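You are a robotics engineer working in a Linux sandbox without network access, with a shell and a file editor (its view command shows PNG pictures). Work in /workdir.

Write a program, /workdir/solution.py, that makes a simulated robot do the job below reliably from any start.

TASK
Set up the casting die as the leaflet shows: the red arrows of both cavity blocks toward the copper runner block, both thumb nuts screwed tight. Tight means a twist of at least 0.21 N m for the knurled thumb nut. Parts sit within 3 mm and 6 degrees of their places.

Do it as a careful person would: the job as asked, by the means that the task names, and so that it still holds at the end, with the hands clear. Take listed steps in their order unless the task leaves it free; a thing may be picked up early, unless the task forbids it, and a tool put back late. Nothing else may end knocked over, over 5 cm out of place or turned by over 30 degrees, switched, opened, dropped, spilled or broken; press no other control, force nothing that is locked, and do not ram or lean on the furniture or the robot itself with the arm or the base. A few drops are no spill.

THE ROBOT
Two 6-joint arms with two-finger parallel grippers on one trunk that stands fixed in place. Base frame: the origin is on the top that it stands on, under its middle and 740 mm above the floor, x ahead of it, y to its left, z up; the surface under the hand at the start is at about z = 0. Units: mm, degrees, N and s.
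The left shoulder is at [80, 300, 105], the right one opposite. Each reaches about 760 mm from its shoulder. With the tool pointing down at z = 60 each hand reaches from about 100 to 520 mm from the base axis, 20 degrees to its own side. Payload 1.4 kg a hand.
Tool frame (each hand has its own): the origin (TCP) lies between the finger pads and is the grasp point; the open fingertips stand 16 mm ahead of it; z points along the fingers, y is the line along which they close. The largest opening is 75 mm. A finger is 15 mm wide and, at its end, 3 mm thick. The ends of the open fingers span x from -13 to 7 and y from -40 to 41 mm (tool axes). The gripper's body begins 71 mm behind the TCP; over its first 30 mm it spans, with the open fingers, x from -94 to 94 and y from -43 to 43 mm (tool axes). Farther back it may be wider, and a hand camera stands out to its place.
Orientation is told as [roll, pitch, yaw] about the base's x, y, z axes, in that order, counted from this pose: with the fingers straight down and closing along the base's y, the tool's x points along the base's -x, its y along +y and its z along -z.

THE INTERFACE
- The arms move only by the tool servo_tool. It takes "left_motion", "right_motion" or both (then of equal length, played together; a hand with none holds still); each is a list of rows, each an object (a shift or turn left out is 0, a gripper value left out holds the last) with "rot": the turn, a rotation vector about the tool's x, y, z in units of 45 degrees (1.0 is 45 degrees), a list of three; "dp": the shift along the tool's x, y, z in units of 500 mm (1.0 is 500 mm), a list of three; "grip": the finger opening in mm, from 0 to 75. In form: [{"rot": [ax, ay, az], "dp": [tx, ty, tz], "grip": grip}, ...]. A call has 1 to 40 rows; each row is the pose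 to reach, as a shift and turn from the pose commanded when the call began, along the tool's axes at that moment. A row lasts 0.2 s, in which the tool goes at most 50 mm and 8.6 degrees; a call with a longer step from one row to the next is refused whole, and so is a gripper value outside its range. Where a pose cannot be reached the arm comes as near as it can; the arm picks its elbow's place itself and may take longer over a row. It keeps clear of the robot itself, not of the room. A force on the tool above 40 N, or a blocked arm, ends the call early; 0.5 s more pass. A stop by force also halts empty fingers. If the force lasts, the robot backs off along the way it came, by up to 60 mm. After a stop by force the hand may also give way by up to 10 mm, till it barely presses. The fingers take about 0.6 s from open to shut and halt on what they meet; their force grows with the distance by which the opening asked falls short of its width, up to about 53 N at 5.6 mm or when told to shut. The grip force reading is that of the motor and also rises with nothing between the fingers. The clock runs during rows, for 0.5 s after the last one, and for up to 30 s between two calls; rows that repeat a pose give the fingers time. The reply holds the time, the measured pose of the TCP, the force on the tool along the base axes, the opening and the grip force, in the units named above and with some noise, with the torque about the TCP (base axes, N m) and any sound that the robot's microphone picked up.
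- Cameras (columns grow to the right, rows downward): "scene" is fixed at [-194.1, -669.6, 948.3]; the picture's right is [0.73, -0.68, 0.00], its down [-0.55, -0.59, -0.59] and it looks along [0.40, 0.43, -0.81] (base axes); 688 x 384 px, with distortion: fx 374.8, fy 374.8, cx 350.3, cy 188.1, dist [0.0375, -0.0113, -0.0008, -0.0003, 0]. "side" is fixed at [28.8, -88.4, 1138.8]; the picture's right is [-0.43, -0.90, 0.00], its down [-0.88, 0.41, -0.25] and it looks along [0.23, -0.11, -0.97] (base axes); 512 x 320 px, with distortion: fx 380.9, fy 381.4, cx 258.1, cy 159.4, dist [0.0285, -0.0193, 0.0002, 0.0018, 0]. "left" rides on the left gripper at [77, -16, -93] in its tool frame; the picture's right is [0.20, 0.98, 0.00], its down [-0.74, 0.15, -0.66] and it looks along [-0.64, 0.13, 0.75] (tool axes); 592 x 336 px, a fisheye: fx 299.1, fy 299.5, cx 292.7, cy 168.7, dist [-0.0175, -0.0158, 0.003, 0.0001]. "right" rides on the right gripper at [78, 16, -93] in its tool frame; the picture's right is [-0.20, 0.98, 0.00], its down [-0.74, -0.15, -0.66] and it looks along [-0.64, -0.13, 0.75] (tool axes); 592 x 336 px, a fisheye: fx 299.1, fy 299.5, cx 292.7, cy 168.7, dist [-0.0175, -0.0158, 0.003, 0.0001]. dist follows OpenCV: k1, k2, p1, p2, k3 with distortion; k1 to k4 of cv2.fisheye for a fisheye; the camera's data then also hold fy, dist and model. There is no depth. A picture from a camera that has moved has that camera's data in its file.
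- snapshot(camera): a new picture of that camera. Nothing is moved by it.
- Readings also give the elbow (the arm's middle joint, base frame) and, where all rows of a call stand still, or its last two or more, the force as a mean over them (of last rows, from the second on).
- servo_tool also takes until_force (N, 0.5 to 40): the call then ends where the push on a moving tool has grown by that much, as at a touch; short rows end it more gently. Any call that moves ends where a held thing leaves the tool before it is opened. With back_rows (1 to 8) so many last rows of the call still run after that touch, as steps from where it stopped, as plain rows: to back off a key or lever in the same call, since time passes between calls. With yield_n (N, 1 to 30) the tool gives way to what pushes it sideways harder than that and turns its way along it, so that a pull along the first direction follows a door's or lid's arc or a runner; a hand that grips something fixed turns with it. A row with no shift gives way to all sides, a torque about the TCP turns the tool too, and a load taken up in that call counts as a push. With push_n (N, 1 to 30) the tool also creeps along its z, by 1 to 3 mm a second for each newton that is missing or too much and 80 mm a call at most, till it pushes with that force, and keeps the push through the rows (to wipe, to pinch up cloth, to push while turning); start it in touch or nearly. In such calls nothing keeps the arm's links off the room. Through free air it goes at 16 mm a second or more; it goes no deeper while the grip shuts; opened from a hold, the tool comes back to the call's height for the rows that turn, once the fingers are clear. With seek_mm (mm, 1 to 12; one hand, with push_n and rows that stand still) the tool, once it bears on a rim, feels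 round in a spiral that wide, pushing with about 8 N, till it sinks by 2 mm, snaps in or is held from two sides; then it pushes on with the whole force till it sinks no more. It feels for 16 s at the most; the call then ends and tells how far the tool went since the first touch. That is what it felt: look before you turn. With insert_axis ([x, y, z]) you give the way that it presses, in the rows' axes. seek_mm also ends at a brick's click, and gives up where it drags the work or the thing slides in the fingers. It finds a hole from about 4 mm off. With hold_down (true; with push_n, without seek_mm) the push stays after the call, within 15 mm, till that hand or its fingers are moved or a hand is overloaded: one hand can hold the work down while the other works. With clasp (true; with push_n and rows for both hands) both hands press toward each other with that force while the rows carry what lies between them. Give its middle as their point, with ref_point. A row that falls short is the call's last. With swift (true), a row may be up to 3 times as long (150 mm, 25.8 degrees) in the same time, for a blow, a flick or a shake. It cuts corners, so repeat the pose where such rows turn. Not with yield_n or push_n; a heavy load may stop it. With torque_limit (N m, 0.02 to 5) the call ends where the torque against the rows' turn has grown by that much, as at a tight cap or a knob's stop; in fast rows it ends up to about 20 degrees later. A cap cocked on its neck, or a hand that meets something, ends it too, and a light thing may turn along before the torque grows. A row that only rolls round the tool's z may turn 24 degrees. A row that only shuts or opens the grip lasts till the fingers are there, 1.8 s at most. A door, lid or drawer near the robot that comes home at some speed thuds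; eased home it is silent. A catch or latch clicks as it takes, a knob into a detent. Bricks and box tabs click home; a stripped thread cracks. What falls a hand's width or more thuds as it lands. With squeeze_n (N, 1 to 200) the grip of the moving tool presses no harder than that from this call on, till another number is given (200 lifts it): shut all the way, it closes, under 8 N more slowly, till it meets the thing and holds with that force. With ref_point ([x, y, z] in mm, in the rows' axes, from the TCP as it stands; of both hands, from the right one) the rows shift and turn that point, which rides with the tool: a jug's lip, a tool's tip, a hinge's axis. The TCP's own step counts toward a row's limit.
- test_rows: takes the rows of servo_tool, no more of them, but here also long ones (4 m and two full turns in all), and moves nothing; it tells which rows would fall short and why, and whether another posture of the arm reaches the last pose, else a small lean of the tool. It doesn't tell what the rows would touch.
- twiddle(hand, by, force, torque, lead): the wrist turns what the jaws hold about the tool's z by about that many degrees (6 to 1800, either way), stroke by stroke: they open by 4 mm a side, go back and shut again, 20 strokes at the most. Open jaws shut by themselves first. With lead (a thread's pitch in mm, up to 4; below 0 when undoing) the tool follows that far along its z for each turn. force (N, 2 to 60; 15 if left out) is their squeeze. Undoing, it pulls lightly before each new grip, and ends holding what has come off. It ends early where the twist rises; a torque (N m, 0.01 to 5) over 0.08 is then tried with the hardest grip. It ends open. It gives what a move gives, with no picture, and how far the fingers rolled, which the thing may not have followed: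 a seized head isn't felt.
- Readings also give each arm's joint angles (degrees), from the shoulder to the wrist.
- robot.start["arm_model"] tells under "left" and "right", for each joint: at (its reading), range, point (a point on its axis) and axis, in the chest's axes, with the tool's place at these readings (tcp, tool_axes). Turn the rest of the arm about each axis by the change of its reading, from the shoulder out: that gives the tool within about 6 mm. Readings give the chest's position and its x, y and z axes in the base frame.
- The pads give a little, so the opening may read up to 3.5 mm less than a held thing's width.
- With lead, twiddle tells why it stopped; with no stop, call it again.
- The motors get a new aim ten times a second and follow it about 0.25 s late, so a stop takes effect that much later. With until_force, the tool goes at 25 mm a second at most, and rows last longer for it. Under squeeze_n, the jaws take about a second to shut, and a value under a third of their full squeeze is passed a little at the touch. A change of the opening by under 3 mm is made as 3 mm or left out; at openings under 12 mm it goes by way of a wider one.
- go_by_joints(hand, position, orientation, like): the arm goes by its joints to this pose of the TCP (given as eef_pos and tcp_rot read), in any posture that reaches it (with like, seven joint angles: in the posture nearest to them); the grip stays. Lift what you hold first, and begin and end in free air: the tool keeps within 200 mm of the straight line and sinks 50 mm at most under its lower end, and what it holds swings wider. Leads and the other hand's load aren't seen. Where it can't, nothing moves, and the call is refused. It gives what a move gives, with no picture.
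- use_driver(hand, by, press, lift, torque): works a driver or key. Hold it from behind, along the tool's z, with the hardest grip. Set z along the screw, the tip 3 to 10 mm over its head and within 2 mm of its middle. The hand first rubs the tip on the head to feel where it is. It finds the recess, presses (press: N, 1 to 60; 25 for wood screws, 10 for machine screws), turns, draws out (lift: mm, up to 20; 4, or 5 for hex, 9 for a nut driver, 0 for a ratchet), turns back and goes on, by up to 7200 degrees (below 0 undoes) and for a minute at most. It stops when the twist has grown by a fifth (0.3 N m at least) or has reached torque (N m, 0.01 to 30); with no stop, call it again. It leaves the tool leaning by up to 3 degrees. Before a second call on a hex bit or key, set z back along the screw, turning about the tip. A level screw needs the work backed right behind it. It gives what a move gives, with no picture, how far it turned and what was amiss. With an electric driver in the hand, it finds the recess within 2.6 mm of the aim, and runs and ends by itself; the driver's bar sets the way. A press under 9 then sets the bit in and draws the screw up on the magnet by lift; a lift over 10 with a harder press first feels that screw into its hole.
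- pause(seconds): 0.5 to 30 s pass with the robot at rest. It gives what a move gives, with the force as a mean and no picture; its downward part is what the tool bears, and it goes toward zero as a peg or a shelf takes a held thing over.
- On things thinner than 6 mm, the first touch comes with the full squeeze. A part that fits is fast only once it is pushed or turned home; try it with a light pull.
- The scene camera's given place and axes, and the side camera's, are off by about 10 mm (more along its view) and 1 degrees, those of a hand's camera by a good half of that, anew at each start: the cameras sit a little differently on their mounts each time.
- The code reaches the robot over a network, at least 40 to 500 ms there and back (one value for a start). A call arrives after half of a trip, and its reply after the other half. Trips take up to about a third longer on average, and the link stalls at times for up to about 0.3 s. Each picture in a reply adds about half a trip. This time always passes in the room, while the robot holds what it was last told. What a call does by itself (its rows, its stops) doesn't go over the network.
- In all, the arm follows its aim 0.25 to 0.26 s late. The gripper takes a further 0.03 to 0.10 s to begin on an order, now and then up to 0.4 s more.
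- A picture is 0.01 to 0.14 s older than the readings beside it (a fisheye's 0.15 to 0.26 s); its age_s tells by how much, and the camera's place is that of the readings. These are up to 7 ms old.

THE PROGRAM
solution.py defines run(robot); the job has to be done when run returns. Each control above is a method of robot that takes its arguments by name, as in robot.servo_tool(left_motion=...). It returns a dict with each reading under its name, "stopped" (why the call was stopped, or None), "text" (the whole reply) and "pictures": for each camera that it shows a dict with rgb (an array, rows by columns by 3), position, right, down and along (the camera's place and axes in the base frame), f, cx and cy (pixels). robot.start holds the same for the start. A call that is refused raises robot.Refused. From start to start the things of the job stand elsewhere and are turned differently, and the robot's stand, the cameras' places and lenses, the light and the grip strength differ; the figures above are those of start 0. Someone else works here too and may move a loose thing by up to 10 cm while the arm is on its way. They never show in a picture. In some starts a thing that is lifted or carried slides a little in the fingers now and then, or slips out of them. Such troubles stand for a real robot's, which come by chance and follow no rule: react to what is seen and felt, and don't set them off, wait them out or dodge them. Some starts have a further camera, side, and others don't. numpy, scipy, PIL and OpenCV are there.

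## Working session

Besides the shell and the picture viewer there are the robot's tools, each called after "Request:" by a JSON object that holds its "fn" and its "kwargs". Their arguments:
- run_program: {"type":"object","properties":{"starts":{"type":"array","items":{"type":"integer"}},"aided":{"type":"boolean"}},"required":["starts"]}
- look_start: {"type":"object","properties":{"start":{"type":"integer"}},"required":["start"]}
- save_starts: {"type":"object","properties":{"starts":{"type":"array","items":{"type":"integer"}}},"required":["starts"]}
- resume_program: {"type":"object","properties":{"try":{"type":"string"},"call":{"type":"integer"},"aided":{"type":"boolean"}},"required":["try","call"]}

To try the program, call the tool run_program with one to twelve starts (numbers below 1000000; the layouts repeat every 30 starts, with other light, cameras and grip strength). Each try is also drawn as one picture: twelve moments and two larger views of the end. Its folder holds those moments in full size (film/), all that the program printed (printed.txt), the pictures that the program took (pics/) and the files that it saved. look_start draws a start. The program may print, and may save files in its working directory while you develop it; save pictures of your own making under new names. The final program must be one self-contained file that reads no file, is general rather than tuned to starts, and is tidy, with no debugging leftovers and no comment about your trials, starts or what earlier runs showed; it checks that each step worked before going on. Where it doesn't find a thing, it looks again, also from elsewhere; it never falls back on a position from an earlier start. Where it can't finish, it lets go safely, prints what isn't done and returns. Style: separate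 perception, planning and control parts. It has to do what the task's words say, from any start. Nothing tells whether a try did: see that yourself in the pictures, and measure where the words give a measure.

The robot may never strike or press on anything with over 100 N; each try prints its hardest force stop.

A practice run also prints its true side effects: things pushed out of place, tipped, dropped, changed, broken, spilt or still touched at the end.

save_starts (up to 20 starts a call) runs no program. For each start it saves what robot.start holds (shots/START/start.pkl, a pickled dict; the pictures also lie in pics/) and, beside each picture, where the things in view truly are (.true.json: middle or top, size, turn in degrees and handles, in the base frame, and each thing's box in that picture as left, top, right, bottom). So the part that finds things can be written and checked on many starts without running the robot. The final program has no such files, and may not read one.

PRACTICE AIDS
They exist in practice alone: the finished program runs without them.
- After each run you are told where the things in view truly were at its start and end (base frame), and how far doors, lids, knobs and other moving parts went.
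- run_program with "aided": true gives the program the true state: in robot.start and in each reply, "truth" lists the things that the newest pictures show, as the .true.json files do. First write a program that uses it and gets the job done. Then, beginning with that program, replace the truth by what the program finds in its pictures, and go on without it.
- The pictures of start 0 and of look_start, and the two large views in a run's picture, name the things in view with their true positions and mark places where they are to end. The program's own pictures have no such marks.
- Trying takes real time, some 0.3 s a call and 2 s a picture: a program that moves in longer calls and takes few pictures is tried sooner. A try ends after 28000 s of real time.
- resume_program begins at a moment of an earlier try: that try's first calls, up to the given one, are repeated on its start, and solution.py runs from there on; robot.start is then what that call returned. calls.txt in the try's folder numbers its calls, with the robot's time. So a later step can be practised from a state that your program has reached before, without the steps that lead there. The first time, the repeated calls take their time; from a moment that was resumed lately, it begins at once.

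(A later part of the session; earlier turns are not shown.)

```bash
cd /workdir && cat src/70_job.py
```

```text
# ======================================================================================
# The job
# ======================================================================================

MOST_TROUBLES = 7


class Job:
    def __init__(self, robot):
        arms = {side: Arm(robot, side) for side in SIDES}
        first = robot.start["pictures"]
        mounts = {side: inverse(arm.reading) @ camera_pose(first[side]) for side, arm in arms.items()}
        self.world = World({side: arm.chain for side, arm in arms.items()}, mounts)
        eyes, bench = Eyes(self.world), Bench()
        self.hands = {side: Hand(arm, self.world, eyes, bench) for side, arm in arms.items()}
        self.scout = Scout(self.hands, self.world, eyes, bench)
        self.planner = Planner(self.world, bench, self.scout.parked, self.scout.hampering)
        self.steps = leaflet()
        self.nuts = {}
        for side, arm in arms.items():
            eyes.find_fingers(Picture(first[side], side, (arm.joints, np.zeros(6)), arm.gap))

    def do(self):
        self.scout.survey()
        self.work()

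    def work(self):
        for seats in self.steps:
            self.persist(self.fill, seats)
        first, second = self.steps[-1]
        for seat, action in ((second, Screwing.snug), (first, Screwing.snug), (first, Screwing.tighten),
                             (second, Screwing.tighten), (first, Screwing.tighten)):
            self.persist(self.screw, seat, action)

    def persist(self, action, *arguments):
        """Does a step; after a trouble it puts things in order and goes on."""
        trouble, patience = None, MOST_TROUBLES
        while patience > 0:
            try:
                if trouble:
                    self.recover(trouble)
                return action(*arguments)
            except Stuck:
                raise
            except Trouble as caught:
                print(f"Trouble: {caught}")
                trouble, patience = caught, patience - caught.gravity
        raise trouble

    def recover(self, trouble):
        if trouble.lost in self.world.bodies:
            self.world.lose(trouble.lost)
        for die in self.world.of_kind(BOLSTER):
            self.world.shake(die, 5 * JOSTLED)
        self.free_hands()
        if trouble.lost:
            self.scout.refind(trouble.lost)

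    def free_hands(self):
        """Draws the hands up out of the work and sets down what they hold."""
        for hand in self.hands.values():
            hand.back_off()
        for side, hand in self.hands.items():
            if hand.load:
                self.put_down(self.planner.set_down(hand.load, side))

    def put_down(self, move):
        if not self.scout.hand(move.side).put_down(move):
            move.body.fallen = True
            self.world.lose(move.body)
            self.scout.refind(move.body)

    def loose(self, kind):
        """The bodies of a kind that are not fitted yet; they are looked for if there are none."""
        if all(body.fitted for body in self.world.of_kind(kind)):
            self.scout.search([kind])
        bodies = [body for body in self.world.of_kind(kind) if not body.fitted]
        if not bodies:
            raise Stuck(f"no {kind.name} is found")
        return bodies

    def fill(self, seats):
        """Fills the seats of one step of the leaflet."""
        self.loose(BOLSTER)
        for _ in range(12):
            free = [seat for seat in seats if not seat.body]
            if not free:
                return
            self.leave_nuts()
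            move = self.planner.next_move(self.loose(free[0].kind), free)
            try:
                self.carry_out(move, seats)
            except Barred:
                self.planner.note(move.side, move.postures[move.body.parent == move.side], np.inf)
                raise
            except Trouble as trouble:
                for joints in move.postures if not trouble.lost else ():
                    self.planner.note(move.side, joints, 2.0)
                raise
        raise Trouble(f"the {seats[0].kind.name} doesn't get to its place")

    def carry_out(self, move, seats):
        hand = self.scout.hand(move.side)
        hand.take(move)
        for seat in seats:
            if seat.body is move.body:
                seat.body, move.body.fitted = None, False
        if not move.seat:
            return self.put_down(move)
        fitting = Fitting(hand, move)
        fitting.insert()
        if move.body.kind is NUT:
            fitting.let_go()
            self.nuts[move.seat] = Screwing(hand, move.seat)
            self.persist(self.screw, move.seat, Screwing.run_down)
        elif not fitting.leave():
            self.confirm(move.seat)

    def confirm(self, seat):
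        """Looks at a seat from other sides; a part that isn't seen there counts as lost."""
        body = seat.body
        pictures = self.scout.look_round(self.world.pose(body)[:3, 3])
        self.scout.follow(pictures)
        verdicts = [picture.shown[body] for picture in pictures if body in picture.shown]
        if verdicts and not any(verdicts):
            seat.body = None
            raise Trouble(f"the {body.kind.name} isn't in its seat", body)

    def screw(self, seat, action):
        screwing = self.nuts[seat]
        if not screwing.at_nut:
            self.leave_nuts()
            self.scout.hand(screwing.hand.side)
            screwing.reach()
        action(screwing)

    def leave_nuts(self):
        for screwing in self.nuts.values():
            screwing.leave()

    def undone(self):
        left = [f"{seat.kind.name} not in place" for seats in self.steps for seat in seats if not seat.body]
        tight = sum(screwing.twist >= TIGHT for screwing in self.nuts.values())
        return left + ["thumb nut not tight"] * (NUT.count - tight)

    def withdraw(self):
        self.free_hands()
        for side in SIDES:
            self.scout.park(side)


def run(robot):
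    job = Job(robot)
    for action in (job.do, job.withdraw):
        try:
            action()
        except Trouble as trouble:
            print(f"Stopped: {trouble}")
    print("Not done: " + ", ".join(job.undone()) if job.undone() else "The die is set up.")
```

```bash
cd /workdir && cat src/68_scout.py src/62_hand.py src/64_fitting.py
```

```text
# ======================================================================================
# Control: looking round
# ======================================================================================

# Poses to look from, the inner ones first: bearing (outward), radius, height, roll (outward), pitch.
VIEWS = [(-10, 220, 150, 0, 0), (-30, 330, 190, 0, -15), (-30, 200, 145, -60, 0), (-70, 200, 145, -40, 0),
         (0, 200, 145, -110, 0), (0, 200, 145, -60, 0), (0, 200, 145, 110, 0), (15, 200, 145, 60, 0),
         (35, 330, 190, 0, -15), (60, 290, 145, -110, 0), (90, 290, 145, -110, 0), (60, 330, 190, 0, -15),
         (75, 200, 145, 60, 0)]
MORE_VIEWS = [(bearing, radius, 135, roll, pitch) for bearing in (-55, -20, 15, 50, 85)
              for radius, roll, pitch in ((240, 30, 0), (420, -20, -20))]
PARKINGS = [(bearing, 170, 150, 0, 0) for bearing in (45, 30, 15, 0)]


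class Scout:
    """Moves the hands' cameras about to find things, and keeps the idle arm out of the way."""

    def __init__(self, hands, world, eyes, bench):
        self.hands, self.world, self.eyes, self.bench = hands, world, eyes, bench
        self.parked = {side: self.posture(side, PARKINGS[-1]) for side in SIDES}

    def posture(self, side, view):
        bearing, radius, height, roll, pitch = view
        chain, outward = self.world.chains[side], 1 if side == "left" else -1
        return chain.solve(chain.polar(bearing * outward, radius, height, roll * outward, pitch))

    def park(self, side):
        if np.abs(self.hands[side].arm.goal - self.parked[side]).max() > 1:
            self.hands[side].fly(self.parked[side])

    def hand(self, side):
        """A hand to work with, once the other one is parked."""
        self.park(opposite(side))
        return self.hands[side]

    def hampering(self, side, joints, gap):
        """What the robot's guard costs at a posture with the fingers this far open and the other arm parked."""
        arm = self.hands[side].arm
        cost = arm.known_hampering(joints, gap)
        if cost is None:
            self.hand(side).open_to(gap)
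            cost = arm.hampering(joints)
        return cost

    def survey(self):
        """Looks over the whole bench. Close looks at the die then tell each arm's errors, so that small things can be placed."""
        pictures = self.sweep()
        self.eyes.take_landmarks(pictures, LANDMARKS)
        self.chart(pictures)
        places = [self.world.pose(body)[:3, 3] for kind in LANDMARKS for body in self.world.of_kind(kind)]
        close = [picture for side in SIDES for place in places[:1] for picture in self.look_round(place, side)]
        self.eyes.take_landmarks(close, LANDMARKS)
        for side in SIDES:
            self.eyes.calibrate(side, close + pictures)
        self.world.loosen(4)
        self.read(close + pictures)
        self.chart(close + pictures)
        self.search(LANDMARKS + LOOSE + (PILLAR,))

    def sweep(self):
        """Pictures from all round with both hands, keeping to where the bench has been seen to reach."""
        pictures = []
        for side, hand in self.hands.items():
            hand.arm.jump(self.parked[side])
            hand.sync()
        for side, hand in self.hands.items():
            for view in VIEWS:
                joints = self.posture(side, view)
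                if Space(self.world, self.bench, side).room_along([hand.arm.goal, joints, joints], OPEN, None, 15) > 15:
                    hand.check(hand.arm.travel([joints]))
                    pictures.append(hand.picture())
                    self.bench.take(pictures[-1], self.eyes)
            self.park(side)
        return pictures

    def chart(self, pictures):
        """Maps the bench afresh and chooses where the arms wait."""
        self.bench.forget()
        for picture in pictures:
            self.eyes.enter(picture)
            self.bench.take(picture, self.eyes)
        self.bench.find_clutter(self.world)
        self.sync()
        for side in SIDES:
            space = Space(self.world, self.bench, side)
            self.parked[side] = max((self.posture(side, view) for view in PARKINGS), key=lambda joints: space.room(joints, OPEN)[0])

    def sync(self):
        for hand in self.hands.values():
            hand.sync()

    def follow(self, pictures, bodies=None):
        for picture in pictures:
            self.eyes.enter(picture)
            picture.shown = self.eyes.follow(picture, self.world.bodies if bodies is None else bodies)
        self.sync()

    def read(self, pictures, strays=(), near=None, fallen=False):
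        """Finds in these pictures what is missing, and returns it. The kinds `strays` may lie in any way."""
        world, eyes = self.world, self.eyes
        self.follow(pictures)
        known = list(world.bodies)
        eyes.take_landmarks(pictures, world.missing(LANDMARKS))
        eyes.take_pillars(pictures)
        for kind in world.missing(strays) if fallen else []:
            eyes.take_stray(pictures, kind, near)
        eyes.take_loose(pictures, world.missing(LOOSE))
        for kind in world.missing(strays) if not fallen else []:
            eyes.take_stray(pictures, kind, near)
        found = [body for body in world.bodies if body not in known]
        self.follow(pictures, found)
        return found

    def visit(self, side, postures):
        """The pictures from those of these postures that can be reached."""
        pictures, hand = [], self.hand(side)
        for joints in postures:
            if joints is not None and min(Space(self.world, self.bench, side).room(joints, OPEN)) > 15:
                corners = not self.hampering(side, joints, OPEN) and hand.way_to(joints, OPEN)
                if corners:
                    hand.fly(joints, OPEN, corners)
                    pictures.append(hand.picture())
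        return pictures

    def look_round(self, point, side=None):
        """Pictures of a place from three sides."""
        side = side or min(SIDES, key=lambda side: abs(self.world.chains[side].radius(point) - 280))
        chain, postures = self.world.chains[side], []
        space = Space(self.world, self.bench, side, parked=self.parked)
        for roll in (-75, 0, 75):
            options = (chain.solve(chain.polar(chain.bearing(point), max(chain.radius(point) - back, 190), height, roll * share, pitch))
                       for back, height, share, pitch in itertools.product((0, 70, 150), (115, 150), (1, 0.4), (0, -20)))
            postures.append(next((joints for joints in options if joints is not None and min(space.room(joints, OPEN)) > 15), None))
        return self.visit(side, postures)

    def search(self, kinds, near=None, fallen=False):
        """Looks for the missing things of these kinds: round a place, at the plate, and then all over the bench."""
        world = self.world
        places = [] if near is None else [near]
        places += [world.middle(plate) for plate in world.of_kind(PLATE) if not plate.fitted]
        for place in places:
            if world.missing(kinds):
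                self.read(self.look_round(place), kinds, place, fallen)
        sides = sorted(SIDES, key=lambda side: world.chains[side].radius(places[0]) if places else 0)
        for views, side in itertools.product((MORE_VIEWS, VIEWS), sides):
            if world.missing(kinds):
                for body in self.read(self.visit(side, [self.posture(side, view) for view in views]), kinds, None, fallen):
                    self.look_closer(body, fallen)

    def look_closer(self, body, fallen):
        """Finds a loose body afresh from near by, where it shows better how it lies."""
        place = self.world.middle(body)
        pictures = self.look_round(place) if body.kind in LOOSE or toppled(self.world.pose(body)) else []
        if len(pictures) > 1:
            self.world.lose(body)
            self.read(pictures, [body.kind], place, fallen)

    def refind(self, body):
        """Looks for a body that is no longer followed.

        If it turns up just where it was, it is hard to see. If that goes on, what is there may be something else.
        """
        place, known = apply(body.origin, body.kind.middle), list(self.world.bodies)
        if body.trust > 1.3:
            with self.eyes.doubting(place):
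                self.search([body.kind], place, body.fallen)
        self.search([body.kind], place, body.fallen)
        for found in self.world.of_kind(body.kind):
            if found not in known:
                unmoved = length(self.world.middle(found) - place) < 6
                found.fallen, found.trust = body.fallen or unmoved, min(body.trust * 1.25, 1.6) if unmoved else 1.0
# ======================================================================================
# Control: one hand
# ======================================================================================

NUDGED = np.array([1.5, 1.5, 0.05, 0.05, 0.05, 1.5])
MISPLACED = np.array([8, 8, 0, 0, 0, 8])
IN_HAND = np.array([1.2, 0.3, 1.2, 0.7, 2.5, 0.7])
HELD_ASKEW = np.array([2.5, 1.0, 2.0, 5, 5, 6])
IN_SEAT = np.array([0.5, 0.5, 0.25, 0.3, 0.3, 0.5])


class Hand:
    """An arm with its camera: it looks, takes parts and puts them down."""

    def __init__(self, arm, world, eyes, bench):
        self.arm, self.side, self.world, self.eyes, self.bench = arm, arm.side, world, eyes, bench
        self.load, self.held_gap = None, 0.0

    def sync(self):
        self.world.set_posture(self.side, *self.arm.posture)

    def picture(self):
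        data = self.arm.robot.snapshot(camera=self.side)["pictures"][self.side]
        picture = Picture(data, self.side, self.arm.posture, self.arm.gap)
        self.eyes.enter(picture)
        return picture

    def look(self, *bodies):
        """Takes a picture and follows these bodies in it, and those round them."""
        self.last = self.picture()
        eye = self.world.camera(self.side)[0][:3, 3]
        others = [body for body in self.world.bodies
                  if body not in bodies and length(self.world.pose(body)[:3, 3] - eye) < 260 + body.kind.size[0] / 2]
        self.last.shown = self.eyes.follow(self.last, [*others, *bodies])
        return self.last.shown

    def make_sure_of(self, body):
        if not self.look(body).get(body, True) and not body.fitted:
            self.world.shake(body, MISPLACED)
            if not self.eyes.follow(self.last, [body]).get(body):
                raise Trouble(f"the {body.kind.name} isn't where it was", body)

    def posture_for(self, tool, near=True):
        """The posture for a pose of the tool; at a joint's limit the tool leans a little."""
        for lean, angle in [(0, 0), *itertools.product((2, 4, 7), range(0, 360, 45))]:
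            joints = self.world.solve(self.side, tool @ turn(*lean * heading(angle)), self.arm.goal if near else None, margin=1.0)
            if joints is not None:
                return joints
        raise Barred(f"the {self.side} arm can't reach a pose")

    def holding(self, pose):
        """The tool's pose at which the load is at this pose."""
        return pose @ inverse(self.world.pose(self.load)) @ self.world.pose(self.side)

    @property
    def carried(self):
        """The load's shape and its pose in the hand, or None."""
        return self.load and (self.load.kind.shape, inverse(self.holding(np.eye(4))))

    def check(self, finished):
        self.sync()
        if self.load and self.arm.gap < self.held_gap - 4:
            body, self.load = self.load, None
            body.fallen = True
            self.arm.bear(0.0)
            raise Trouble(f"the {body.kind.name} slipped out of the hand", body)
        if not finished:
            raise Trouble(f"the {self.side} arm was stopped: {self.arm.reply['stopped']}")

    def open_to(self, opening):
        """Sets the empty fingers to an opening. Where it is cramped, the hand rises before they spread."""
        arm = self.arm
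        if not self.load and abs(opening - arm.gap) > 3.5:
            room = min(Space(self.world, self.bench, self.side).room(arm.goal, opening))
            if opening > arm.gap and (room < 8 or arm.near_itself(arm.goal)):
                self.fly(raised(arm.goal, 0.5))
            self.check(arm.grip(opening))

    def way_to(self, joints, opening=None):
        """The corners of a free way to a posture, or None. The robot's guard goes by the opening that a move begins with."""
        arm = self.arm
        arm.realign()
        if opening and arm.near_itself(joints):
            self.open_to(opening)
        return Space(self.world, self.bench, self.side).route(
            arm.goal, joints, max(arm.gap, opening or 0), self.carried, lambda corners: not arm.test(arm.path_by(corners))[0])

    def fly(self, joints, opening=None, corners=None):
        corners = corners or self.way_to(joints, opening)
        if corners is None:
            raise Barred(f"there is no free way for the {self.side} arm")
        self.check(self.arm.travel(corners, opening))
        self.arm.realign()

    def ease(self, *tools, **manner):
        """Goes slowly through these poses of the tool, in straight lines."""
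        corners, start = [], self.world.true_forward(self.side, self.arm.goal)[0]
        for tool in tools:
            twist = to_twist(inverse(start) @ tool)
            count = 1 + int(max(length(twist[:3]) / 15, length(twist[3:]) / 2.5))
            corners += [self.posture_for(start @ from_twist(twist * (k + 1) / count)) for k in range(count)]
            start = tool
        self.check(self.arm.creep(corners, **manner))

    def settle(self, *tools, stride=3.0, shake=1.9):
        """Like `ease`, for a pose in free air; what the arm then lacks tells how much it droops."""
        self.ease(*tools, stride=stride, shake=shake, fading=18)
        self.arm.learn()

    def take(self, move):
        """Grips the move's body and lifts it."""
        world, body, kind = self.world, move.body, move.body.kind
        depth, lift = (measure(kind, world.pose(body), move.grasp) for measure in (depth_of, lift_for))

        def above(height):
            return shift(z=height) @ world.pose(body) @ move.grasp

        self.fly(self.posture_for(above(lift), near=False), move.opening)
        world.shake(body, IN_SEAT if body.fitted else NUDGED)
        self.make_sure_of(body)
        self.settle(above(depth + 9), stride=4)
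        self.make_sure_of(body)
        for tries, shake in enumerate((1.9, 1.9, 2.2, 2.6, 2.6)):
            self.settle(above(0), shake=shake)
            self.look(body)
            miss = to_twist(inverse(above(0)) @ world.pose(self.side))
            if np.all(np.abs(miss[:3]) < np.array([1.2, 2.0, 1.5]) * (1 + 0.5 * (tries > 1))):
                break
        if np.any(np.abs(miss[:3]) > (3.5, 4.5, 3.5)):
            raise Trouble(f"the {self.side} hand doesn't get to the {kind.name}")
        self.check(self.arm.grip(0))
        if not -4.5 - 5 * move.askew < self.arm.gap - move.width < 2 + 2 * move.askew:
            body.fallen = True
            raise Trouble(f"the fingers closed to {self.arm.gap} mm on the {kind.name}", None if body.fitted else body)
        lifted, tool = above(lift), world.pose(self.side)
        world.put(body, tool @ from_twist(-miss * (1, 0, 1, 0, 1, 0)) @ inverse(move.grasp), self.side,
                  HELD_ASKEW if move.askew else IN_HAND, tool)
        self.load, self.held_gap = body, self.arm.gap
        self.arm.bear(kind.weight, inverse(move.spin @ move.grasp)[:3, 3])
        self.ease(lifted, stride=3, fading=2)

    def see_load(self, *others):
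        """Looks where the load is in the hand; it may have slid."""
        if not self.look(self.load, *others).get(self.load, True):
            raise Trouble(f"the {self.load.kind.name} isn't seen in the hand")

    def release(self, parent, pose, deviation):
        """Takes all strain off the load, lets go of it where it stands and draws back."""
        body, self.load = self.load, None
        self.arm.bear(0.0)
        self.arm.goal = self.arm.joints.copy()
        self.check(self.arm.creep([], shake=1.4, fading=5))
        self.check(self.arm.grip(self.arm.gap + 10))
        self.world.put(body, pose, parent, deviation)

    def back_off(self):
        """After a trouble: eases an empty grip and rises straight up till the hand is in free air."""
        self.sync()
        if np.abs(self.arm.joints - self.arm.goal).max() > 2.5:
            self.arm.goal = self.arm.joints.copy()
        if not self.load and self.arm.squeeze > 3:
            self.arm.grip(self.arm.gap + 11)
        space = Space(self.world, self.bench, self.side)
        start = self.world.pose(self.side)
        for height in range(0, 100, 10):
            joints = self.world.solve(self.side, shift(z=height) @ start, self.arm.goal, margin=1.0)
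            if joints is None:
                height -= 10
                break
            if min(space.room(joints, self.arm.gap, self.carried)) > 16:
                break
        for aside in [(0, 0), *(10 * heading(angle) for angle in range(0, 360, 45))] if height > 0 else []:
            with contextlib.suppress(Barred):
                return self.ease(shift(*aside, height) @ start, stride=3, fading=2)

    def put_down(self, move):
        """Sets the load on the bench; returns whether it has surely come to rest as planned."""
        body, goal = self.load, move.goal @ move.spin
        aim = tipped(body.kind, goal, move.grasp)
        lift = shift(z=lift_for(body.kind, goal, move.grasp))
        self.fly(self.posture_for(self.holding(lift @ aim), near=False))
        seen = self.look(body).get(body, True)
        self.ease(self.holding(aim), push=2 * DOWN, fading=0, stay=2)
        off = (self.world.pose(body) - aim)[:2, 3]
        self.release(None, shift(*off) @ move.goal, ON_BENCH * (0.3, 0.3, 1, 1, 1, 0.5))
        self.ease(lift @ self.world.pose(self.side), stride=4, fading=2)
        return self.look(body).get(body, True) and seen and aim is goal and not move.askew and not toppled(move.goal)
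# ======================================================================================
# Control: fitting a part into the die
# ======================================================================================

JOSTLED = np.array([0.3, 0.3, 0, 0, 0, 0.15])
AIMS_BEYOND = (0, 0, 2.5, -2.5, 0, 4, -4, 0)    # for each attempt; a seat's distance is what a picture tells worst


class Fitting:
    """Brings the part that a hand holds into its seat."""

    def __init__(self, hand, move):
        self.hand, self.world, self.body, self.seat, self.spin = hand, hand.world, move.body, move.seat, move.spin
        self.die, self.bias = self.world.of_kind(BOLSTER)[0], np.zeros(2)

    @property
    def frame(self):
        return shift(*self.bias) @ self.world.pose(self.die) @ self.seat.pose

    def tool_for(self, pose):
        return self.hand.holding(self.frame @ pose @ self.spin)

    def offset(self):
        """The twist by which the part is off its seat."""
        return to_twist(inverse(self.frame) @ self.world.pose(self.body) @ inverse(self.spin))

    def hover_for(self, stages):
        first = stages[0]
        x = self.seat.lane[-1][0] or first.place[0]
        return Stage((x, first.place[1], self.seat.lane[-1][2]), first.lean).pose

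    def ways(self):
        """The variants of the seat's stages that the arm can play, the roomiest first."""
        hand, rated = self.hand, []
        space = Space(self.world, hand.bench, hand.side)
        for variant in self.seat.variants:
            for share in (1.0, 0.6, 0.0):
                stages = [stage.mapped(variant, share) for stage in self.seat.stages]
                postures = [self.world.solve(hand.side, self.tool_for(pose), hand.arm.goal, margin=3.5)
                            for pose in (self.hover_for(stages), stages[0].pose)]
                if all(joints is not None for joints in postures):
                    room = min(*space.room(postures[1], hand.arm.gap), 8)
                    if room > 1 or not share:
                        rated.append((30 * share + room + min(hand.arm.chain.slack(postures[0]), 15) / 3, stages))
                        break
        return [stages for _, stages in sorted(rated, key=lambda pair: -pair[0])[:4]]

    def approach(self):
        hand = self.hand
        hand.fly(hand.posture_for(self.tool_for(shift(*self.seat.lane[0])), near=False))
        self.world.shake(self.die, JOSTLED)
        hand.see_load(self.die)
        hand.settle(*(self.tool_for(shift(*point)) for point in self.seat.lane[:-1]), stride=4)

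    def attempt(self, stages):
        """One try at the fit; returns whether the part went in."""
        hand, hover = self.hand, self.hover_for(stages)
        hand.ease(self.tool_for(shift(*self.seat.lane[-1])), stride=3, fading=0)
        for _ in range(3):
            hand.settle(self.tool_for(hover))
            hand.see_load(self.die)
            if np.all(np.abs(self.offset() - to_twist(hover))[:3] < (1.2, 1.2, 2.5)):
                break
        for stage in stages:
            hand.ease(self.tool_for(stage.pose), push=self.frame[:3, :3] @ stage.push, stay=stage.stay, stride=2,
                      fading=2 * (stage is stages[-1]))
            if stage is stages[-1]:
                hand.see_load(self.die)
            if self.offset()[2] > stage.ceiling:
                return False
        return length(self.offset()[:2]) < 3

    def insert(self):
        self.approach()
        sight = (self.frame - self.world.camera(self.hand.side)[0])[:2, 3]
        for beyond, stages in zip(AIMS_BEYOND, itertools.cycle(self.ways())):
            self.bias = beyond * sight / length(sight)
            with contextlib.suppress(Barred):
                if self.attempt(stages):
                    return
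        raise Trouble(f"the {self.body.kind.name} doesn't go in")

    def let_go(self):
        """Lets go of the part, which from now on counts as a piece of the die."""
        height, self.bias = self.offset()[2] if self.body.kind is NUT else 0.0, np.zeros(2)
        self.hand.release(self.die, self.frame @ shift(z=height), IN_SEAT)
        self.seat.body, self.body.fitted = self.body, True

    def leave(self):
        """Lets go and draws back; returns whether the part is seen in its place."""
        hand, out = self.hand, self.tool_for(shift(z=self.seat.lane[0][2]))
        self.let_go()
        hand.ease(out, stride=4, fading=2)
        return hand.look(self.body).get(self.body, True)
```

```bash
cd /workdir && cat src/52_planner.py src/50_space.py
```

```text
# ======================================================================================
# Planning: grasps
# ======================================================================================

PITCHES = (0, -10, 10, -20, 20, -30, 30, -37, 37, -42)
MOST_SLANT = 38.0
FINGERTIP_ENDS = np.array([-4.4, 6.7])    # along the tool's x


def toppled(pose):
    return 20 < tilt_of(pose)


def grasp_of(kind, closing, pitch, lean=0.0):
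    """The tool's pose in a standing body's frame. A pitched hand holds it higher, by as much as the fingertips dip."""
    dip = heading(abs(pitch)) @ (kind.bite, FINGERTIP_ENDS[1]) - kind.bite
    return (shift(z=kind.grip_height + max(dip - 0.5, 0)) @ turn(z=closing) @ turn(x=lean) @ tool_attitude(0, pitch)
            @ shift(z=kind.bite - FINGERTIP))


def turning_grasp(kind, closing, pitch):
    """A grasp in which a body can be turned over: the fingertips keep off every side that it may lie on."""
    attitude = tool_attitude(closing, pitch)
    point = np.array([0, 0, kind.grip_height]) if kind.round else kind.middle
    across, ahead = attitude[:3, 0], attitude[:3, 2]
    to_sides = np.array(kind.size) / 2 - np.sign(ahead) * (point - kind.middle) - 2

    def bite(aside):
        ends = np.outer(aside + FINGERTIP_ENDS, across * np.sign(ahead)).max(axis=0)
        return min(kind.bite, *((to_sides - ends)[abs(ahead) > 0.1] / abs(ahead[abs(ahead) > 0.1])))

    aside = max((-1.15, -3.3, 1.0), key=bite)
    return shift(*point) @ attitude @ shift(aside, 0, bite(aside) - FINGERTIP)


def closings_of(kind):
    return np.arange(0, kind.period, 90) if not kind.round and kind.size[0] < OPEN - 5 else kind.closings


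# The grasps to choose from, each with a cost of its own and the least that its slant will add to that.

@lru_cache
def fitting_grasps(kind):
    return [(grasp_of(kind, closing, pitch), 0.0, abs(pitch) / 12)
            for pitch, closing in itertools.product(PITCHES[:1 if kind is NUT else None], kind.closings)]


@lru_cache
def plain_grasps(kind):
    return [(grasp_of(kind, closing, pitch), 3.0 * (closing not in kind.closings), abs(pitch) / 12)
            for pitch, closing in itertools.product(PITCHES, closings_of(kind))]


@lru_cache
def awkward_grasps(kind):
    """Grasps that are steeply pitched or not square to the body, for one that can't be reached otherwise."""
    askew = [(0, 0), (0, 12), (0, -12)] + [(twist, lean) for twist in (15, -15) for lean in (0, 12, -12) if not kind.round]
    grasps = [(grasp_of(kind, closing + twist, pitch, lean), (abs(twist) + abs(lean)) / 6, abs(pitch) / 12)
              for (twist, lean), pitch, closing in itertools.product(askew, PITCHES + (42, -46, 46), closings_of(kind))]
    return [each for each in grasps if width_across(kind, each[0]) < OPEN - 5]


@lru_cache
def turning_grasps(kind):
    pitches = [pitch for pitch in np.arange(-180, 180, 7.5) if abs(pitch) <= 90 or not kind.reversible]
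    return [(turning_grasp(kind, closing, pitch), 3.0 * (closing not in kind.closings), 0.0)
            for pitch, closing in itertools.product(sorted(pitches, key=abs), closings_of(kind))]


def skew_of(kind, grasp):
    """By how much the line along which the fingers close is not square to the body's sides."""
    line = np.abs(grasp[:2, 1])
    return np.arccos(min(length(line) if kind.round else line.max(), 1)) / RAD


def width_across(kind, grasp):
    cos, sin = heading(skew_of(kind, grasp))
    return (kind.size[np.abs(grasp[:2, 1]).argmax()] + np.ptp(FINGERTIP_ENDS) * sin) / cos


def depth_of(kind, pose, grasp):
    """How far the fingertips reach below a body's top."""
    tips = apply(pose @ grasp, [(x, 0, FINGERTIP) for x in FINGERTIP_ENDS])
    return apply(pose, kind.shape.corners)[:, 2].max() - tips[:, 2].min()


def lift_for(kind, pose, grasp):
    return max(42.0 if kind is PILLAR else 32.0, depth_of(kind, pose, grasp) + 14)


def tipped(kind, pose, grasp):
    """The pose in which a body is let go of: short of its rest, if that spares the hand a steep slant."""
    tool = pose @ grasp
    slant = np.arctan2(tool[2, 0], -tool[2, 2]) / RAD
    spared = np.clip(slant - np.clip(slant, -MOST_SLANT, MOST_SLANT), -kind.tipping, kind.tipping)
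    return kind.on_floor(tool @ turn(y=-spared) @ inverse(grasp)) if spared else pose


# ======================================================================================
# Planning: moves
# ======================================================================================


@dataclass
class Move:
    """A body's way to a goal in one grip."""
    body: Body
    side: str
    grasp: np.ndarray            # the tool's pose in the body's frame
    goal: np.ndarray
    spin: np.ndarray             # the turn at the goal that makes no difference to the body's looks
    opening: float
    seat: Seat
    cost: float = 0.0
    strain: float = 0.0          # the part of the cost that falls at the goal
    postures: tuple = ()         # the arm's, at both ends

    @property
    def width(self):
        return width_across(self.body.kind, self.grasp)

    @property
    def askew(self):
        return skew_of(self.body.kind, self.grasp) > 3


def cheapest(moves):
    return min(filter(None, moves), key=lambda move: move.cost, default=None)


class Planner:
    """Chooses the arm and the grasp for each part, and free places where a part can change hands.

    `hampering(side, joints, gap)` tells what the robot's guard against meeting itself costs at a posture.
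    """

    def __init__(self, world, bench, parked, hampering):
        self.world, self.bench, self.parked, self.hampering = world, bench, parked, hampering
        self.notes = {side: [] for side in SIDES}
        self.known = {}

    def note(self, side, joints, cost):
        """Keeps in mind that there was a trouble at a posture."""
        self.notes[side].append((joints, cost))

    def toll(self, side, joints, gap):
        """What the guard and earlier troubles add to a posture's cost."""
        noted = sum(cost for other, cost in self.notes[side] if np.abs(other - joints).max() < 3.5)
        return noted if noted == np.inf else noted + self.hampering(side, joints, gap)

    def recall(self, key, work):
        """Works a thing out only once while a move is being chosen."""
            self.known[key] = work()

    def effort(self, space, tools, gap):
        """What it costs to bring the hand through these poses, and the postures at both ends; inf if it can't."""
        postures = []
        for tool in tools:
            postures.append(self.world.solve(space.side, tool, postures[-1] if postures else None, margin=4.5))
            if postures[-1] is None:
                return np.inf, ()
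        ends, cramp = (postures[0], postures[-1]), 0.0
        for joints in ends:
            room, below = space.room(joints, gap)
            if min(room, below) < 1.5:
                return np.inf, ()
            cramp = max(cramp, 12 / room + max(0, 5 - below) / 2 + max(0, 12 - space.chain.slack(joints)) ** 2 / 30)
        joints, tool = postures[0], tools[0]
        reach = space.chain.radius(tool[:3, 3]) / 200 + max(0, 72 - joints[2]) / 12 + max(0, joints[2] - 120) ** 2 / 100
        return cramp + reach + (180 - tilt_of(tool)) / 24 + abs(tool[2, 1]) * 15 + abs(joints[5]) / 200, ends

    def best_way(self, body, side, grasps, gap, pose, seat=None, leaving=False):
        """Of grasps that look alike, the cheapest for taking a body at a pose or `leaving` it there: cost, posture, grasp."""
        def tools(grasp):
            if seat:
                return [pose @ shift(*point) @ grasp for point in [(0, 0, 0), *seat.lane[::-1]]]
            tool = (tipped(body.kind, pose, grasp) if leaving else pose) @ grasp
            return [tool, shift(z=lift_for(body.kind, pose, grasp)) @ tool]

        def choose():
            space = self.recall((body, side), lambda: Space(self.world, self.bench, side, body, self.parked))
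            options = [(*self.effort(space, tools(grasp), gap), grasp) for grasp in grasps
                       if abs((pose @ grasp)[2, 1]) < 0.25 and (pose @ grasp)[2, 2] < (-0.45 if leaving else -0.66)]
            best = (np.inf, None, None)
            for cost, ends, grasp in sorted(options, key=lambda option: option[0]):
                for joints in ends:
                    cost += self.toll(side, joints, gap) if cost < best[0] else 0
                if cost < best[0]:
                    best = (cost, ends[0], grasp)
            return best

        return self.recall((body, side, grasps[0].tobytes(), gap, pose.tobytes(), seat, leaving), choose)

    def direct(self, body, pose, goal, grasps, seat=None):
        """The best move that takes a body from a pose to a goal in one of these grasps, or None."""
        kind, best = body.kind, None
        for side in sorted(SIDES, key=lambda side: self.world.chains[side].radius(pose[:3, 3])):
            for spare, (grasp, cost, slant) in itertools.product((20, 11), grasps):
                cost, bound = cost + (spare < 20), best.cost if best else np.inf
                if cost + slant + 3 > bound:
                    continue
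                width, alike = width_across(kind, grasp), kind.spins @ grasp
                opening = min(width + spare, OPEN)
                taking, start, take = self.best_way(body, side, alike, opening, pose)
                if cost + taking + 1.5 < bound:
                    strain, end, leave = self.best_way(body, side, alike, width + 10, goal, seat, leaving=True)
                    if cost + taking + strain < bound:
                        best = Move(body, side, take, goal, leave @ inverse(take), opening, seat, cost + taking + strain,
                                    strain, (start, end))
        return best

    def to_seat(self, body, pose, seat):
        """The move that takes a body from a pose straight to a seat, or None. Only a pillar need not stand for it."""
        if toppled(pose) and body.kind is not PILLAR:
            return None
        grasps = (turning_grasps if toppled(pose) else fitting_grasps)(body.kind)
        return self.direct(body, pose, self.goal_of(seat), grasps, seat)

    def goal_of(self, seat):
        return self.world.pose(self.world.of_kind(BOLSTER)[0]) @ seat.pose

    def free_places(self, body, toward, count):
        """Places on the bare bench with room round them, those near a point first."""
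        reach = length(body.kind.size) / 2
        places = self.bench.bare(reach + 15)[:, :2]
        others = np.vstack([apply(self.world.pose(other), other.kind.shape.probes)
                            for other in self.world.bodies if other is not body] + [self.world.trunk.probes])
        places = places[places[:, 0] > 60]
        room = cdist(places, others[:, :2]).min(axis=1) - reach
        places, room = places[room > 18], room[room > 18]
        chosen = []
        for index in np.argsort(np.linalg.norm(places - toward[:2], axis=1) - 4 * np.minimum(room, 45)):
            if len(chosen) < count and all(length(places[index] - other) > 45 for other in chosen):
                chosen.append(places[index])
        return chosen

    def poses_at(self, kind, rest, place):
        """The poses in which a body may be laid on a place in one of its rests."""
        ahead = self.world.chains["left" if place[1] > 0 else "right"].bearing(place)
        yaws = np.arange(0, 360, 90) if any(rest) else [0] if kind.round else np.arange(0, kind.period, 45)
        return [kind.resting(rest, *place[:2], ahead + yaw) for yaw in yaws]

    def sites(self, body, rests, toward, count):
        return (self.poses_at(body.kind, rest, place) for rest in rests for place in self.free_places(body, toward, count))

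    def via(self, body, grasps, sites, onward):
        """The best move to the first of these sites that will do; `onward` tells what is left to pay after a move."""
        for site in sites:
            moves = [self.direct(body, self.world.pose(body), goal, grasps) for goal in site]
            move = cheapest(replace(move, cost=move.cost + onward(move)) for move in moves if move)
            if move and move.cost < np.inf:
                return move
        return None

    def relay(self, body, seat, grasps, most_strain=np.inf, rest=STANDING):
        """A move to a free place from which the body can be taken to its seat, or None."""
        def onward(first):
            second = self.to_seat(body, first.goal, seat)
            return second.cost if second and second.strain < most_strain else np.inf

        toward = np.array([230.0, (self.world.pose(body)[1, 3] + 2 * self.goal_of(seat)[1, 3]) / 3])
        return self.via(body, grasps, self.sites(body, [rest], toward, 14), onward)

    def beside(self, body):
        """A handy point for the arm on a body's side of the bench."""
        return np.array([280.0, np.clip(self.world.pose(body)[1, 3], -450, 450)])

    def aside(self, body, grasps, away=40):
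        """A move that stands a body on a free place some way from where it is, or None."""
        def onward(move):
            return 0 if move.strain < 12 and length((move.goal - self.world.pose(body))[:2, 3]) >= away else np.inf

        return self.via(body, grasps, self.sites(body, [STANDING], self.beside(body), 8), onward)

    def righting(self, body, seat):
        """A move that stands a toppled body up, or else lays it so that the next move can; or None."""
        kind, grasps = body.kind, turning_grasps(body.kind)

        def onward(first):
            goals = self.poses_at(kind, STANDING, apply(first.goal, kind.middle))
            second = cheapest(self.direct(body, first.goal, goal, grasps) for goal in goals)
            return second.cost if second else np.inf

        if kind is PILLAR:
            return self.relay(body, seat, grasps, rest=kind.rests[0])
        return self.aside(body, grasps, 0) or self.via(body, grasps, self.sites(body, kind.sides, self.beside(body), 5), onward)

    def set_down(self, body, side):
        """A move that sets a held body on a free place."""
        self.known = {}
        kind, tool = body.kind, self.world.pose(side)
        grasp = inverse(self.world.pose(body)) @ tool
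        gap = width_across(kind, grasp) + 10
        for site in self.sites(body, [STANDING, *kind.sides], tool[:3, 3], 25):
            ways = [(*self.best_way(body, side, kind.spins @ grasp, gap, goal, leaving=True), goal) for goal in site]
            cost, _, leave, goal = min(ways, key=lambda way: way[0])
            if cost < 14:
                return Move(body, side, grasp, goal, leave @ inverse(grasp), OPEN, None)
        raise Trouble(f"there is no place to set the {kind.name} down")

    def neighbours(self, body, within):
        """The loose bodies near a body, the nearest first."""
        gaps = {other: cdist(*(apply(self.world.pose(each), each.kind.shape.probes) for each in (body, other))).min()
                for other in self.world.bodies if other is not body and other.kind in LOOSE and not other.fitted}
        return sorted((other for other in gaps if gaps[other] < within), key=gaps.get)

    def out_of_the_way(self, body):
        return self.aside(body, (turning_grasps if toppled(self.world.pose(body)) else plain_grasps)(body.kind))

    def transfer(self, pillar, seat, direct):
        """A move of the fitted pillar to the free seat, if the loose one gets to the other seat much more easily."""
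        pose, fitted = self.world.pose(pillar), [body for body in self.world.of_kind(PILLAR) if body.fitted]
        if not fitted or (direct and direct.cost < 9):
            return None
        move = self.to_seat(fitted[0], self.world.pose(fitted[0]), seat)
        if move and direct:
            refill = self.to_seat(pillar, pose, replace(seat, x=-seat.x))
            return move if refill and refill.cost < direct.cost and move.strain < direct.strain - 2 else None
        return move

    def toward(self, body, seat, direct):
        """The next move of a body toward a seat: the direct one, unless the arm would work under needless strain."""
        kind, goal = body.kind, self.goal_of(seat)
        if toppled(self.world.pose(body)):
            return direct or self.righting(body, seat)
        for rider in self.neighbours(body, 25) if kind is PLATE else []:
            if apply(self.world.pose(rider), rider.kind.shape.corners)[:, 2].min() > PLATE.size[2] / 2:
                return self.out_of_the_way(rider) or self.aside(rider, awkward_grasps(rider.kind))
        if kind is PILLAR:
            return self.transfer(body, seat, direct) or direct or self.relay(body, seat, plain_grasps(kind))
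        easiest = direct and self.to_seat(body, goal, seat)
        if direct and (not easiest or direct.strain < easiest.strain + 3):
            return direct
        return self.relay(body, seat, plain_grasps(kind), direct.strain - 2 if direct else np.inf) or direct

    def next_move(self, bodies, seats):
        """The next move toward filling one of these seats with one of these bodies."""
        self.known = {}
        direct = {(body, seat): self.to_seat(body, self.world.pose(body), seat) for body, seat in itertools.product(bodies, seats)}

        def cost(pair):
            way = length((self.world.pose(pair[0]) - self.goal_of(pair[1]))[:3, 3])
            return direct[pair].cost if direct[pair] else 22 + way / 100

        pairs = min((list(zip(bodies, order)) for order in itertools.permutations(seats, len(bodies))),
                    key=lambda pairs: sum(map(cost, pairs)))
        moves = itertools.chain(
            (self.toward(*pair, direct[pair]) for pair in sorted(direct, key=lambda pair: (pair not in pairs, cost(pair)))),
            (self.out_of_the_way(neighbour) for body in bodies for neighbour in self.neighbours(body, 20)),
            (self.aside(body, awkward_grasps(body.kind)) for body in bodies),
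            (self.out_of_the_way(neighbour) for body in bodies for neighbour in self.neighbours(body, 60)))
        move = next(filter(None, moves), None)
        if not move:
            raise Stuck(f"no way is found to take the {bodies[0].kind.name} to its place")
        return move
# ======================================================================================
# Planning: free space
# ======================================================================================

MAST = mast_shape()
ROOMY = 25.0
LINK_RADIUS = 42.0
HIGH_POSTURE = np.array([0.0, -5, 85, 80, 90, 0])


def raised(joints, share):
    return joints + (HIGH_POSTURE - joints) * share * np.array([0, 1, 1, 1, 1, 0])


def distance_between(shape, pose, other, other_pose):
    relative = inverse(other_pose) @ pose
    return min(other.nearest(apply(relative, shape.probes), ROOMY), shape.nearest(apply(inverse(relative), other.probes), ROOMY))


class Space:
    """What stands in one arm's way at the moment."""

    def __init__(self, world, bench, side, without=None, parked=None):
        """The body `without` is left out; with `parked`, the other arm is taken to be in its posture there."""
        self.world, self.bench, self.side, self.chain = world, bench, side, world.chains[side]
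        self.things = [(body.kind.shape, world.pose(body))
                       for body in world.bodies if body.parent != side and body is not without]
        other = opposite(side)
        posture = parked[other] if parked else world.postures[other][0]
        self.things.append((hand_shape(OPEN), world.true_forward(other, posture)[0]))
        self.other_spine = world.chains[other].spine(posture)
        self.middles = np.array([apply(pose, np.mean(shape.bounds, axis=0)) for shape, pose in self.things])
        self.radii = np.array([length(np.ptp(shape.bounds, axis=0)) / 2 for shape, _ in self.things])

    def room_of(self, shape, pose):
        """How far a shape is from everything but the bench's top."""
        points = apply(pose, shape.probes)
        room = min(self.world.trunk.nearest(points, ROOMY), self.bench.room(points),
                   cdist(points[::3], self.other_spine).min() - LINK_RADIUS)
        for index in np.flatnonzero(cdist(self.middles, points[::3]).min(axis=1) < self.radii + ROOMY):
            room = min(room, distance_between(shape, pose, *self.things[index]))
        return room

    def room(self, joints, gap, load=None):
        """The room round the arm, its hand and its load (a shape and its pose in the hand), and the room below them."""
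        tool = self.world.true_forward(self.side, joints)[0]
        spine, hand = self.chain.spine(joints), hand_shape(2 * round(gap / 2))
        flanks = (spine[2:, None] + LINK_RADIUS * np.array([[1, 0, 0], [0, 1, 0], [0, -1, 0], [0, 0, -1]])).reshape(-1, 3)
        room = min(self.bench.room(flanks), cdist(spine, self.other_spine).min() - 2 * LINK_RADIUS,
                   MAST.nearest(spine, 2 * LINK_RADIUS) - LINK_RADIUS + 10)
        below = np.inf
        for shape, pose in [(hand, tool)] + ([(load[0], tool @ load[1])] if load else []):
            room = min(room, self.room_of(shape, pose),
                       shape.nearest(apply(inverse(pose), spine[:7]), 2 * LINK_RADIUS) - LINK_RADIUS + 12)
            below = min(below, apply(pose, shape.corners)[:, 2].min())
        return room, below

    def room_along(self, corners, gap, load, enough):
        """The least room on the straight ways between postures; near both ends less is needed."""
        path = np.vstack([corners[:1]] + [self.chain.steps(a, b, 22) for a, b in zip(corners, corners[1:])])
        places = np.array([self.chain.pose(joints)[:3, 3] for joints in path])
        turned = np.minimum(np.abs(path - path[0]).max(axis=1), np.abs(path - path[-1]).max(axis=1))
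        away = np.maximum(cdist(places, places[[0, -1]]).min(axis=1), turned)
        least = ROOMY
        for index in np.random.default_rng(0).permutation(np.arange(1, len(path) - 1)):
            least = min(least, min(self.room(path[index], gap, load)) + max(0, 16 - away[index] / 3))
            if least < enough:
                break
        return least

    def route(self, start, end, gap, load=None, passes=None):
        """Postures that lead from one to another in free air, the lowest way first; None if there is none.

        `passes` tells whether the robot would go by such postures.
        """
        best_room, best, refusals = -np.inf, [], 0

        def detours():
            yield []
            for shares in sorted(itertools.product((0.12, 0.3, 0.6, 1.0), repeat=2), key=sum):
                yield [raised(start, shares[0]), raised(end, shares[1])]
            random = np.random.default_rng(0)
            for count in range(500):
                first, along, last = random.random(3)
                corners = np.array([raised(start, first), raised(start + (end - start) * along, 1), raised(end, last)])
                if count > 60 and count % 3 and len(best) == 3:
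                    corners = best
                sizes = random.choice((0, 0.3, 1), (3, 1)) * (15, 15, 15, 10, 5, 40)
                yield np.clip(corners + random.normal(size=(3, 6)) * sizes, *(self.chain.limits + (6, -6)).T)

        for detour in detours():
            if len(detour) == 3 and len(best) < 3 and best_room <= 3:
                best_room = -np.inf
            room = self.room_along([start, *detour, end], gap, load, best_room)
            if room > max(best_room, 3) and passes and not passes([*detour, end]):
                refusals += 1
            elif room > best_room:
                best_room, best = room, detour
            if best_room > 18 or (best_room > 12 and len(detour) > 2) or refusals > 30:
                break
        return [*best, end] if best_room > 3 else None
```

```bash
cd /workdir && tail -40 runs/047_start131/trace.txt | cut -c1-220; ls runs/047_start131 | head -80 | tr '\n' ' '
```

```text
  attempt True [4.0 -10.0]
  709 look 8 / 8 0.55/0.93  [0.6 -0.1 0.1 0.1 0.0 179.9] gap 24.7 w 0.0
782 TAKE cover block left pitch 0 tilt 0  cost 6.9 4.4 seat [287.8 310.9 0.1]
  787 look 3 / 3 0.71/1.00   gap 69.7 w 0.0
  790 look 3 / 3 0.72/1.00   gap 69.7 w 0.0
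  793 look 3 / 3 0.65/1.00   gap 69.7 w 0.0
  803 look 5 / 5 0.66/0.84 0.53/0.13  [10.2 -4.7 32.8 -0.3 2.2 0.6] gap 49.7 w 2.6
  807 look 5 / 5 0.59/0.84 0.57/0.15  [-0.9 -2.4 24.8 -0.4 -3.0 0.1] gap 49.7 w 2.3
  809 look 6 / 6 0.62/0.83 0.53/0.16  [-0.0 0.2 18.7 -0.0 -3.7 -0.1] gap 49.7 w 2.8
  810 STOPPED stopped in row 10 (left hand): the held thing left the tool; the commanded pose is now the measured one
810 TROUBLE the cover block slipped out of the hand
  819 READ 3 True []
  826 READ 3 True []
  841 READ 7 True [('cover block', '[280.2 137.7 20.7]', 1)]
  848 READ 3 True []
  866 READ 9 True [('cover block', '[585.5 -147.4 3.0]', 7)]
  874 READ 3 True []
  911 READ 11 True [('cover block', '[576.2 -107.5 6.2]', 10)]
  917 READ 3 True []
  957 READ 13 True [('cover block', '[293.2 134.3 13.3]', 4)]
  964 READ 3 True []
1003 TAKE cover block left pitch 10 tilt 0  cost 9.5 4.4 seat [118.4 26.0 0.0]
  1009 look 1 / 1 0.61/1.00   gap 69.7 w 0.0
  1012 look 1 / 1 0.65/1.00   gap 69.7 w 0.0
  1015 look 1 / 1 0.64/1.00   gap 69.7 w 0.0
  1023 look 7 / 7 0.66/0.82 0.57/0.24  [9.5 -2.0 34.8 0.5 0.5 0.6] gap 49.7 w 2.6
  1027 look 6 / 7 0.68/0.82 0.54/0.23  [0.9 1.2 22.0 -0.1 -3.7 -0.2] gap 49.7 w 3.1
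  1029 look 5 / 6 0.66/0.82 0.56/0.23  [-0.2 0.6 21.8 0.0 -3.4 0.1] gap 49.7 w 3.1
    1030 stage [0.1 0.2 7.3 -0.3 -3.3 0.1] [-0.7 0.7 -3.1]
    1031 stage [0.5 -0.4 -0.6 -0.1 0.0 0.2] [-2.0 1.1 1.3]
  1032 look 6 / 7 0.78/0.71 0.48/0.19  [0.5 -0.2 -0.3 -0.1 0.1 0.2] gap 49.7 w 3.1
  attempt True [-3.5 0.0]
  1036 look 7 / 8 0.66/0.89  [-0.2 -0.2 0.2 -0.1 -0.1 179.9] gap 59.5 w 0.0
  1042 READ 3 False []
  1060 READ 9 False [('cover block', '[580.3 -133.9 1.3]', 12)]
  1067 READ 3 False []
  1081 READ 7 False []
  1118 READ 13 False [('cover block', '[277.9 154.0 26.2]', 3)]
  1125 READ 3 False []
  1160 READ 11 False []
calls.txt ck_1036.pkl ck_172.pkl ck_296.pkl ck_361.pkl ck_637.pkl ck_709.pkl ck_80.pkl ck_964.pkl ck_look1009.pkl ck_look1012.pkl ck_look1015.pkl ck_look1023.pkl ck_look1027.pkl ck_look1029.pkl ck_look1032.pkl ck_look1036.pkl ck_look143.pkl ck_look145.pkl ck_look147.pkl ck_look149.pkl ck_look153.pkl ck_look157.pkl ck_look159.pkl ck_look161.pkl ck_look168.pkl ck_look172.pkl ck_look262.pkl ck_look265.pkl ck_look268.pkl ck_look278.pkl ck_look282.pkl ck_look284.pkl ck_look286.pkl ck_look292.pkl ck_look296.pkl ck_look335.pkl ck_look337.pkl ck_look339.pkl ck_look343.pkl ck_look347.pkl ck_look349.pkl ck_look351.pkl ck_look357.pkl ck_look361.pkl ck_look611.pkl ck_look613.pkl ck_look615.pkl ck_look617.pkl ck_look621.pkl ck_look626.pkl ck_look628.pkl ck_look633.pkl ck_look637.pkl ck_look682.pkl ck_look685.pkl ck_look688.pkl ck_look693.pkl ck_look698.pkl ck_look700.pkl ck_look705.pkl ck_look709.pkl ck_look787.pkl ck_look790.pkl ck_look793.pkl ck_look803.pkl ck_look807.pkl ck_look809.pkl ck_r812.pkl ck_t810.pkl film film.png log.pkl my_1009.png my_1012.png my_1015.png my_1023.png my_1027.png my_1029.png my_1032.png 
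```

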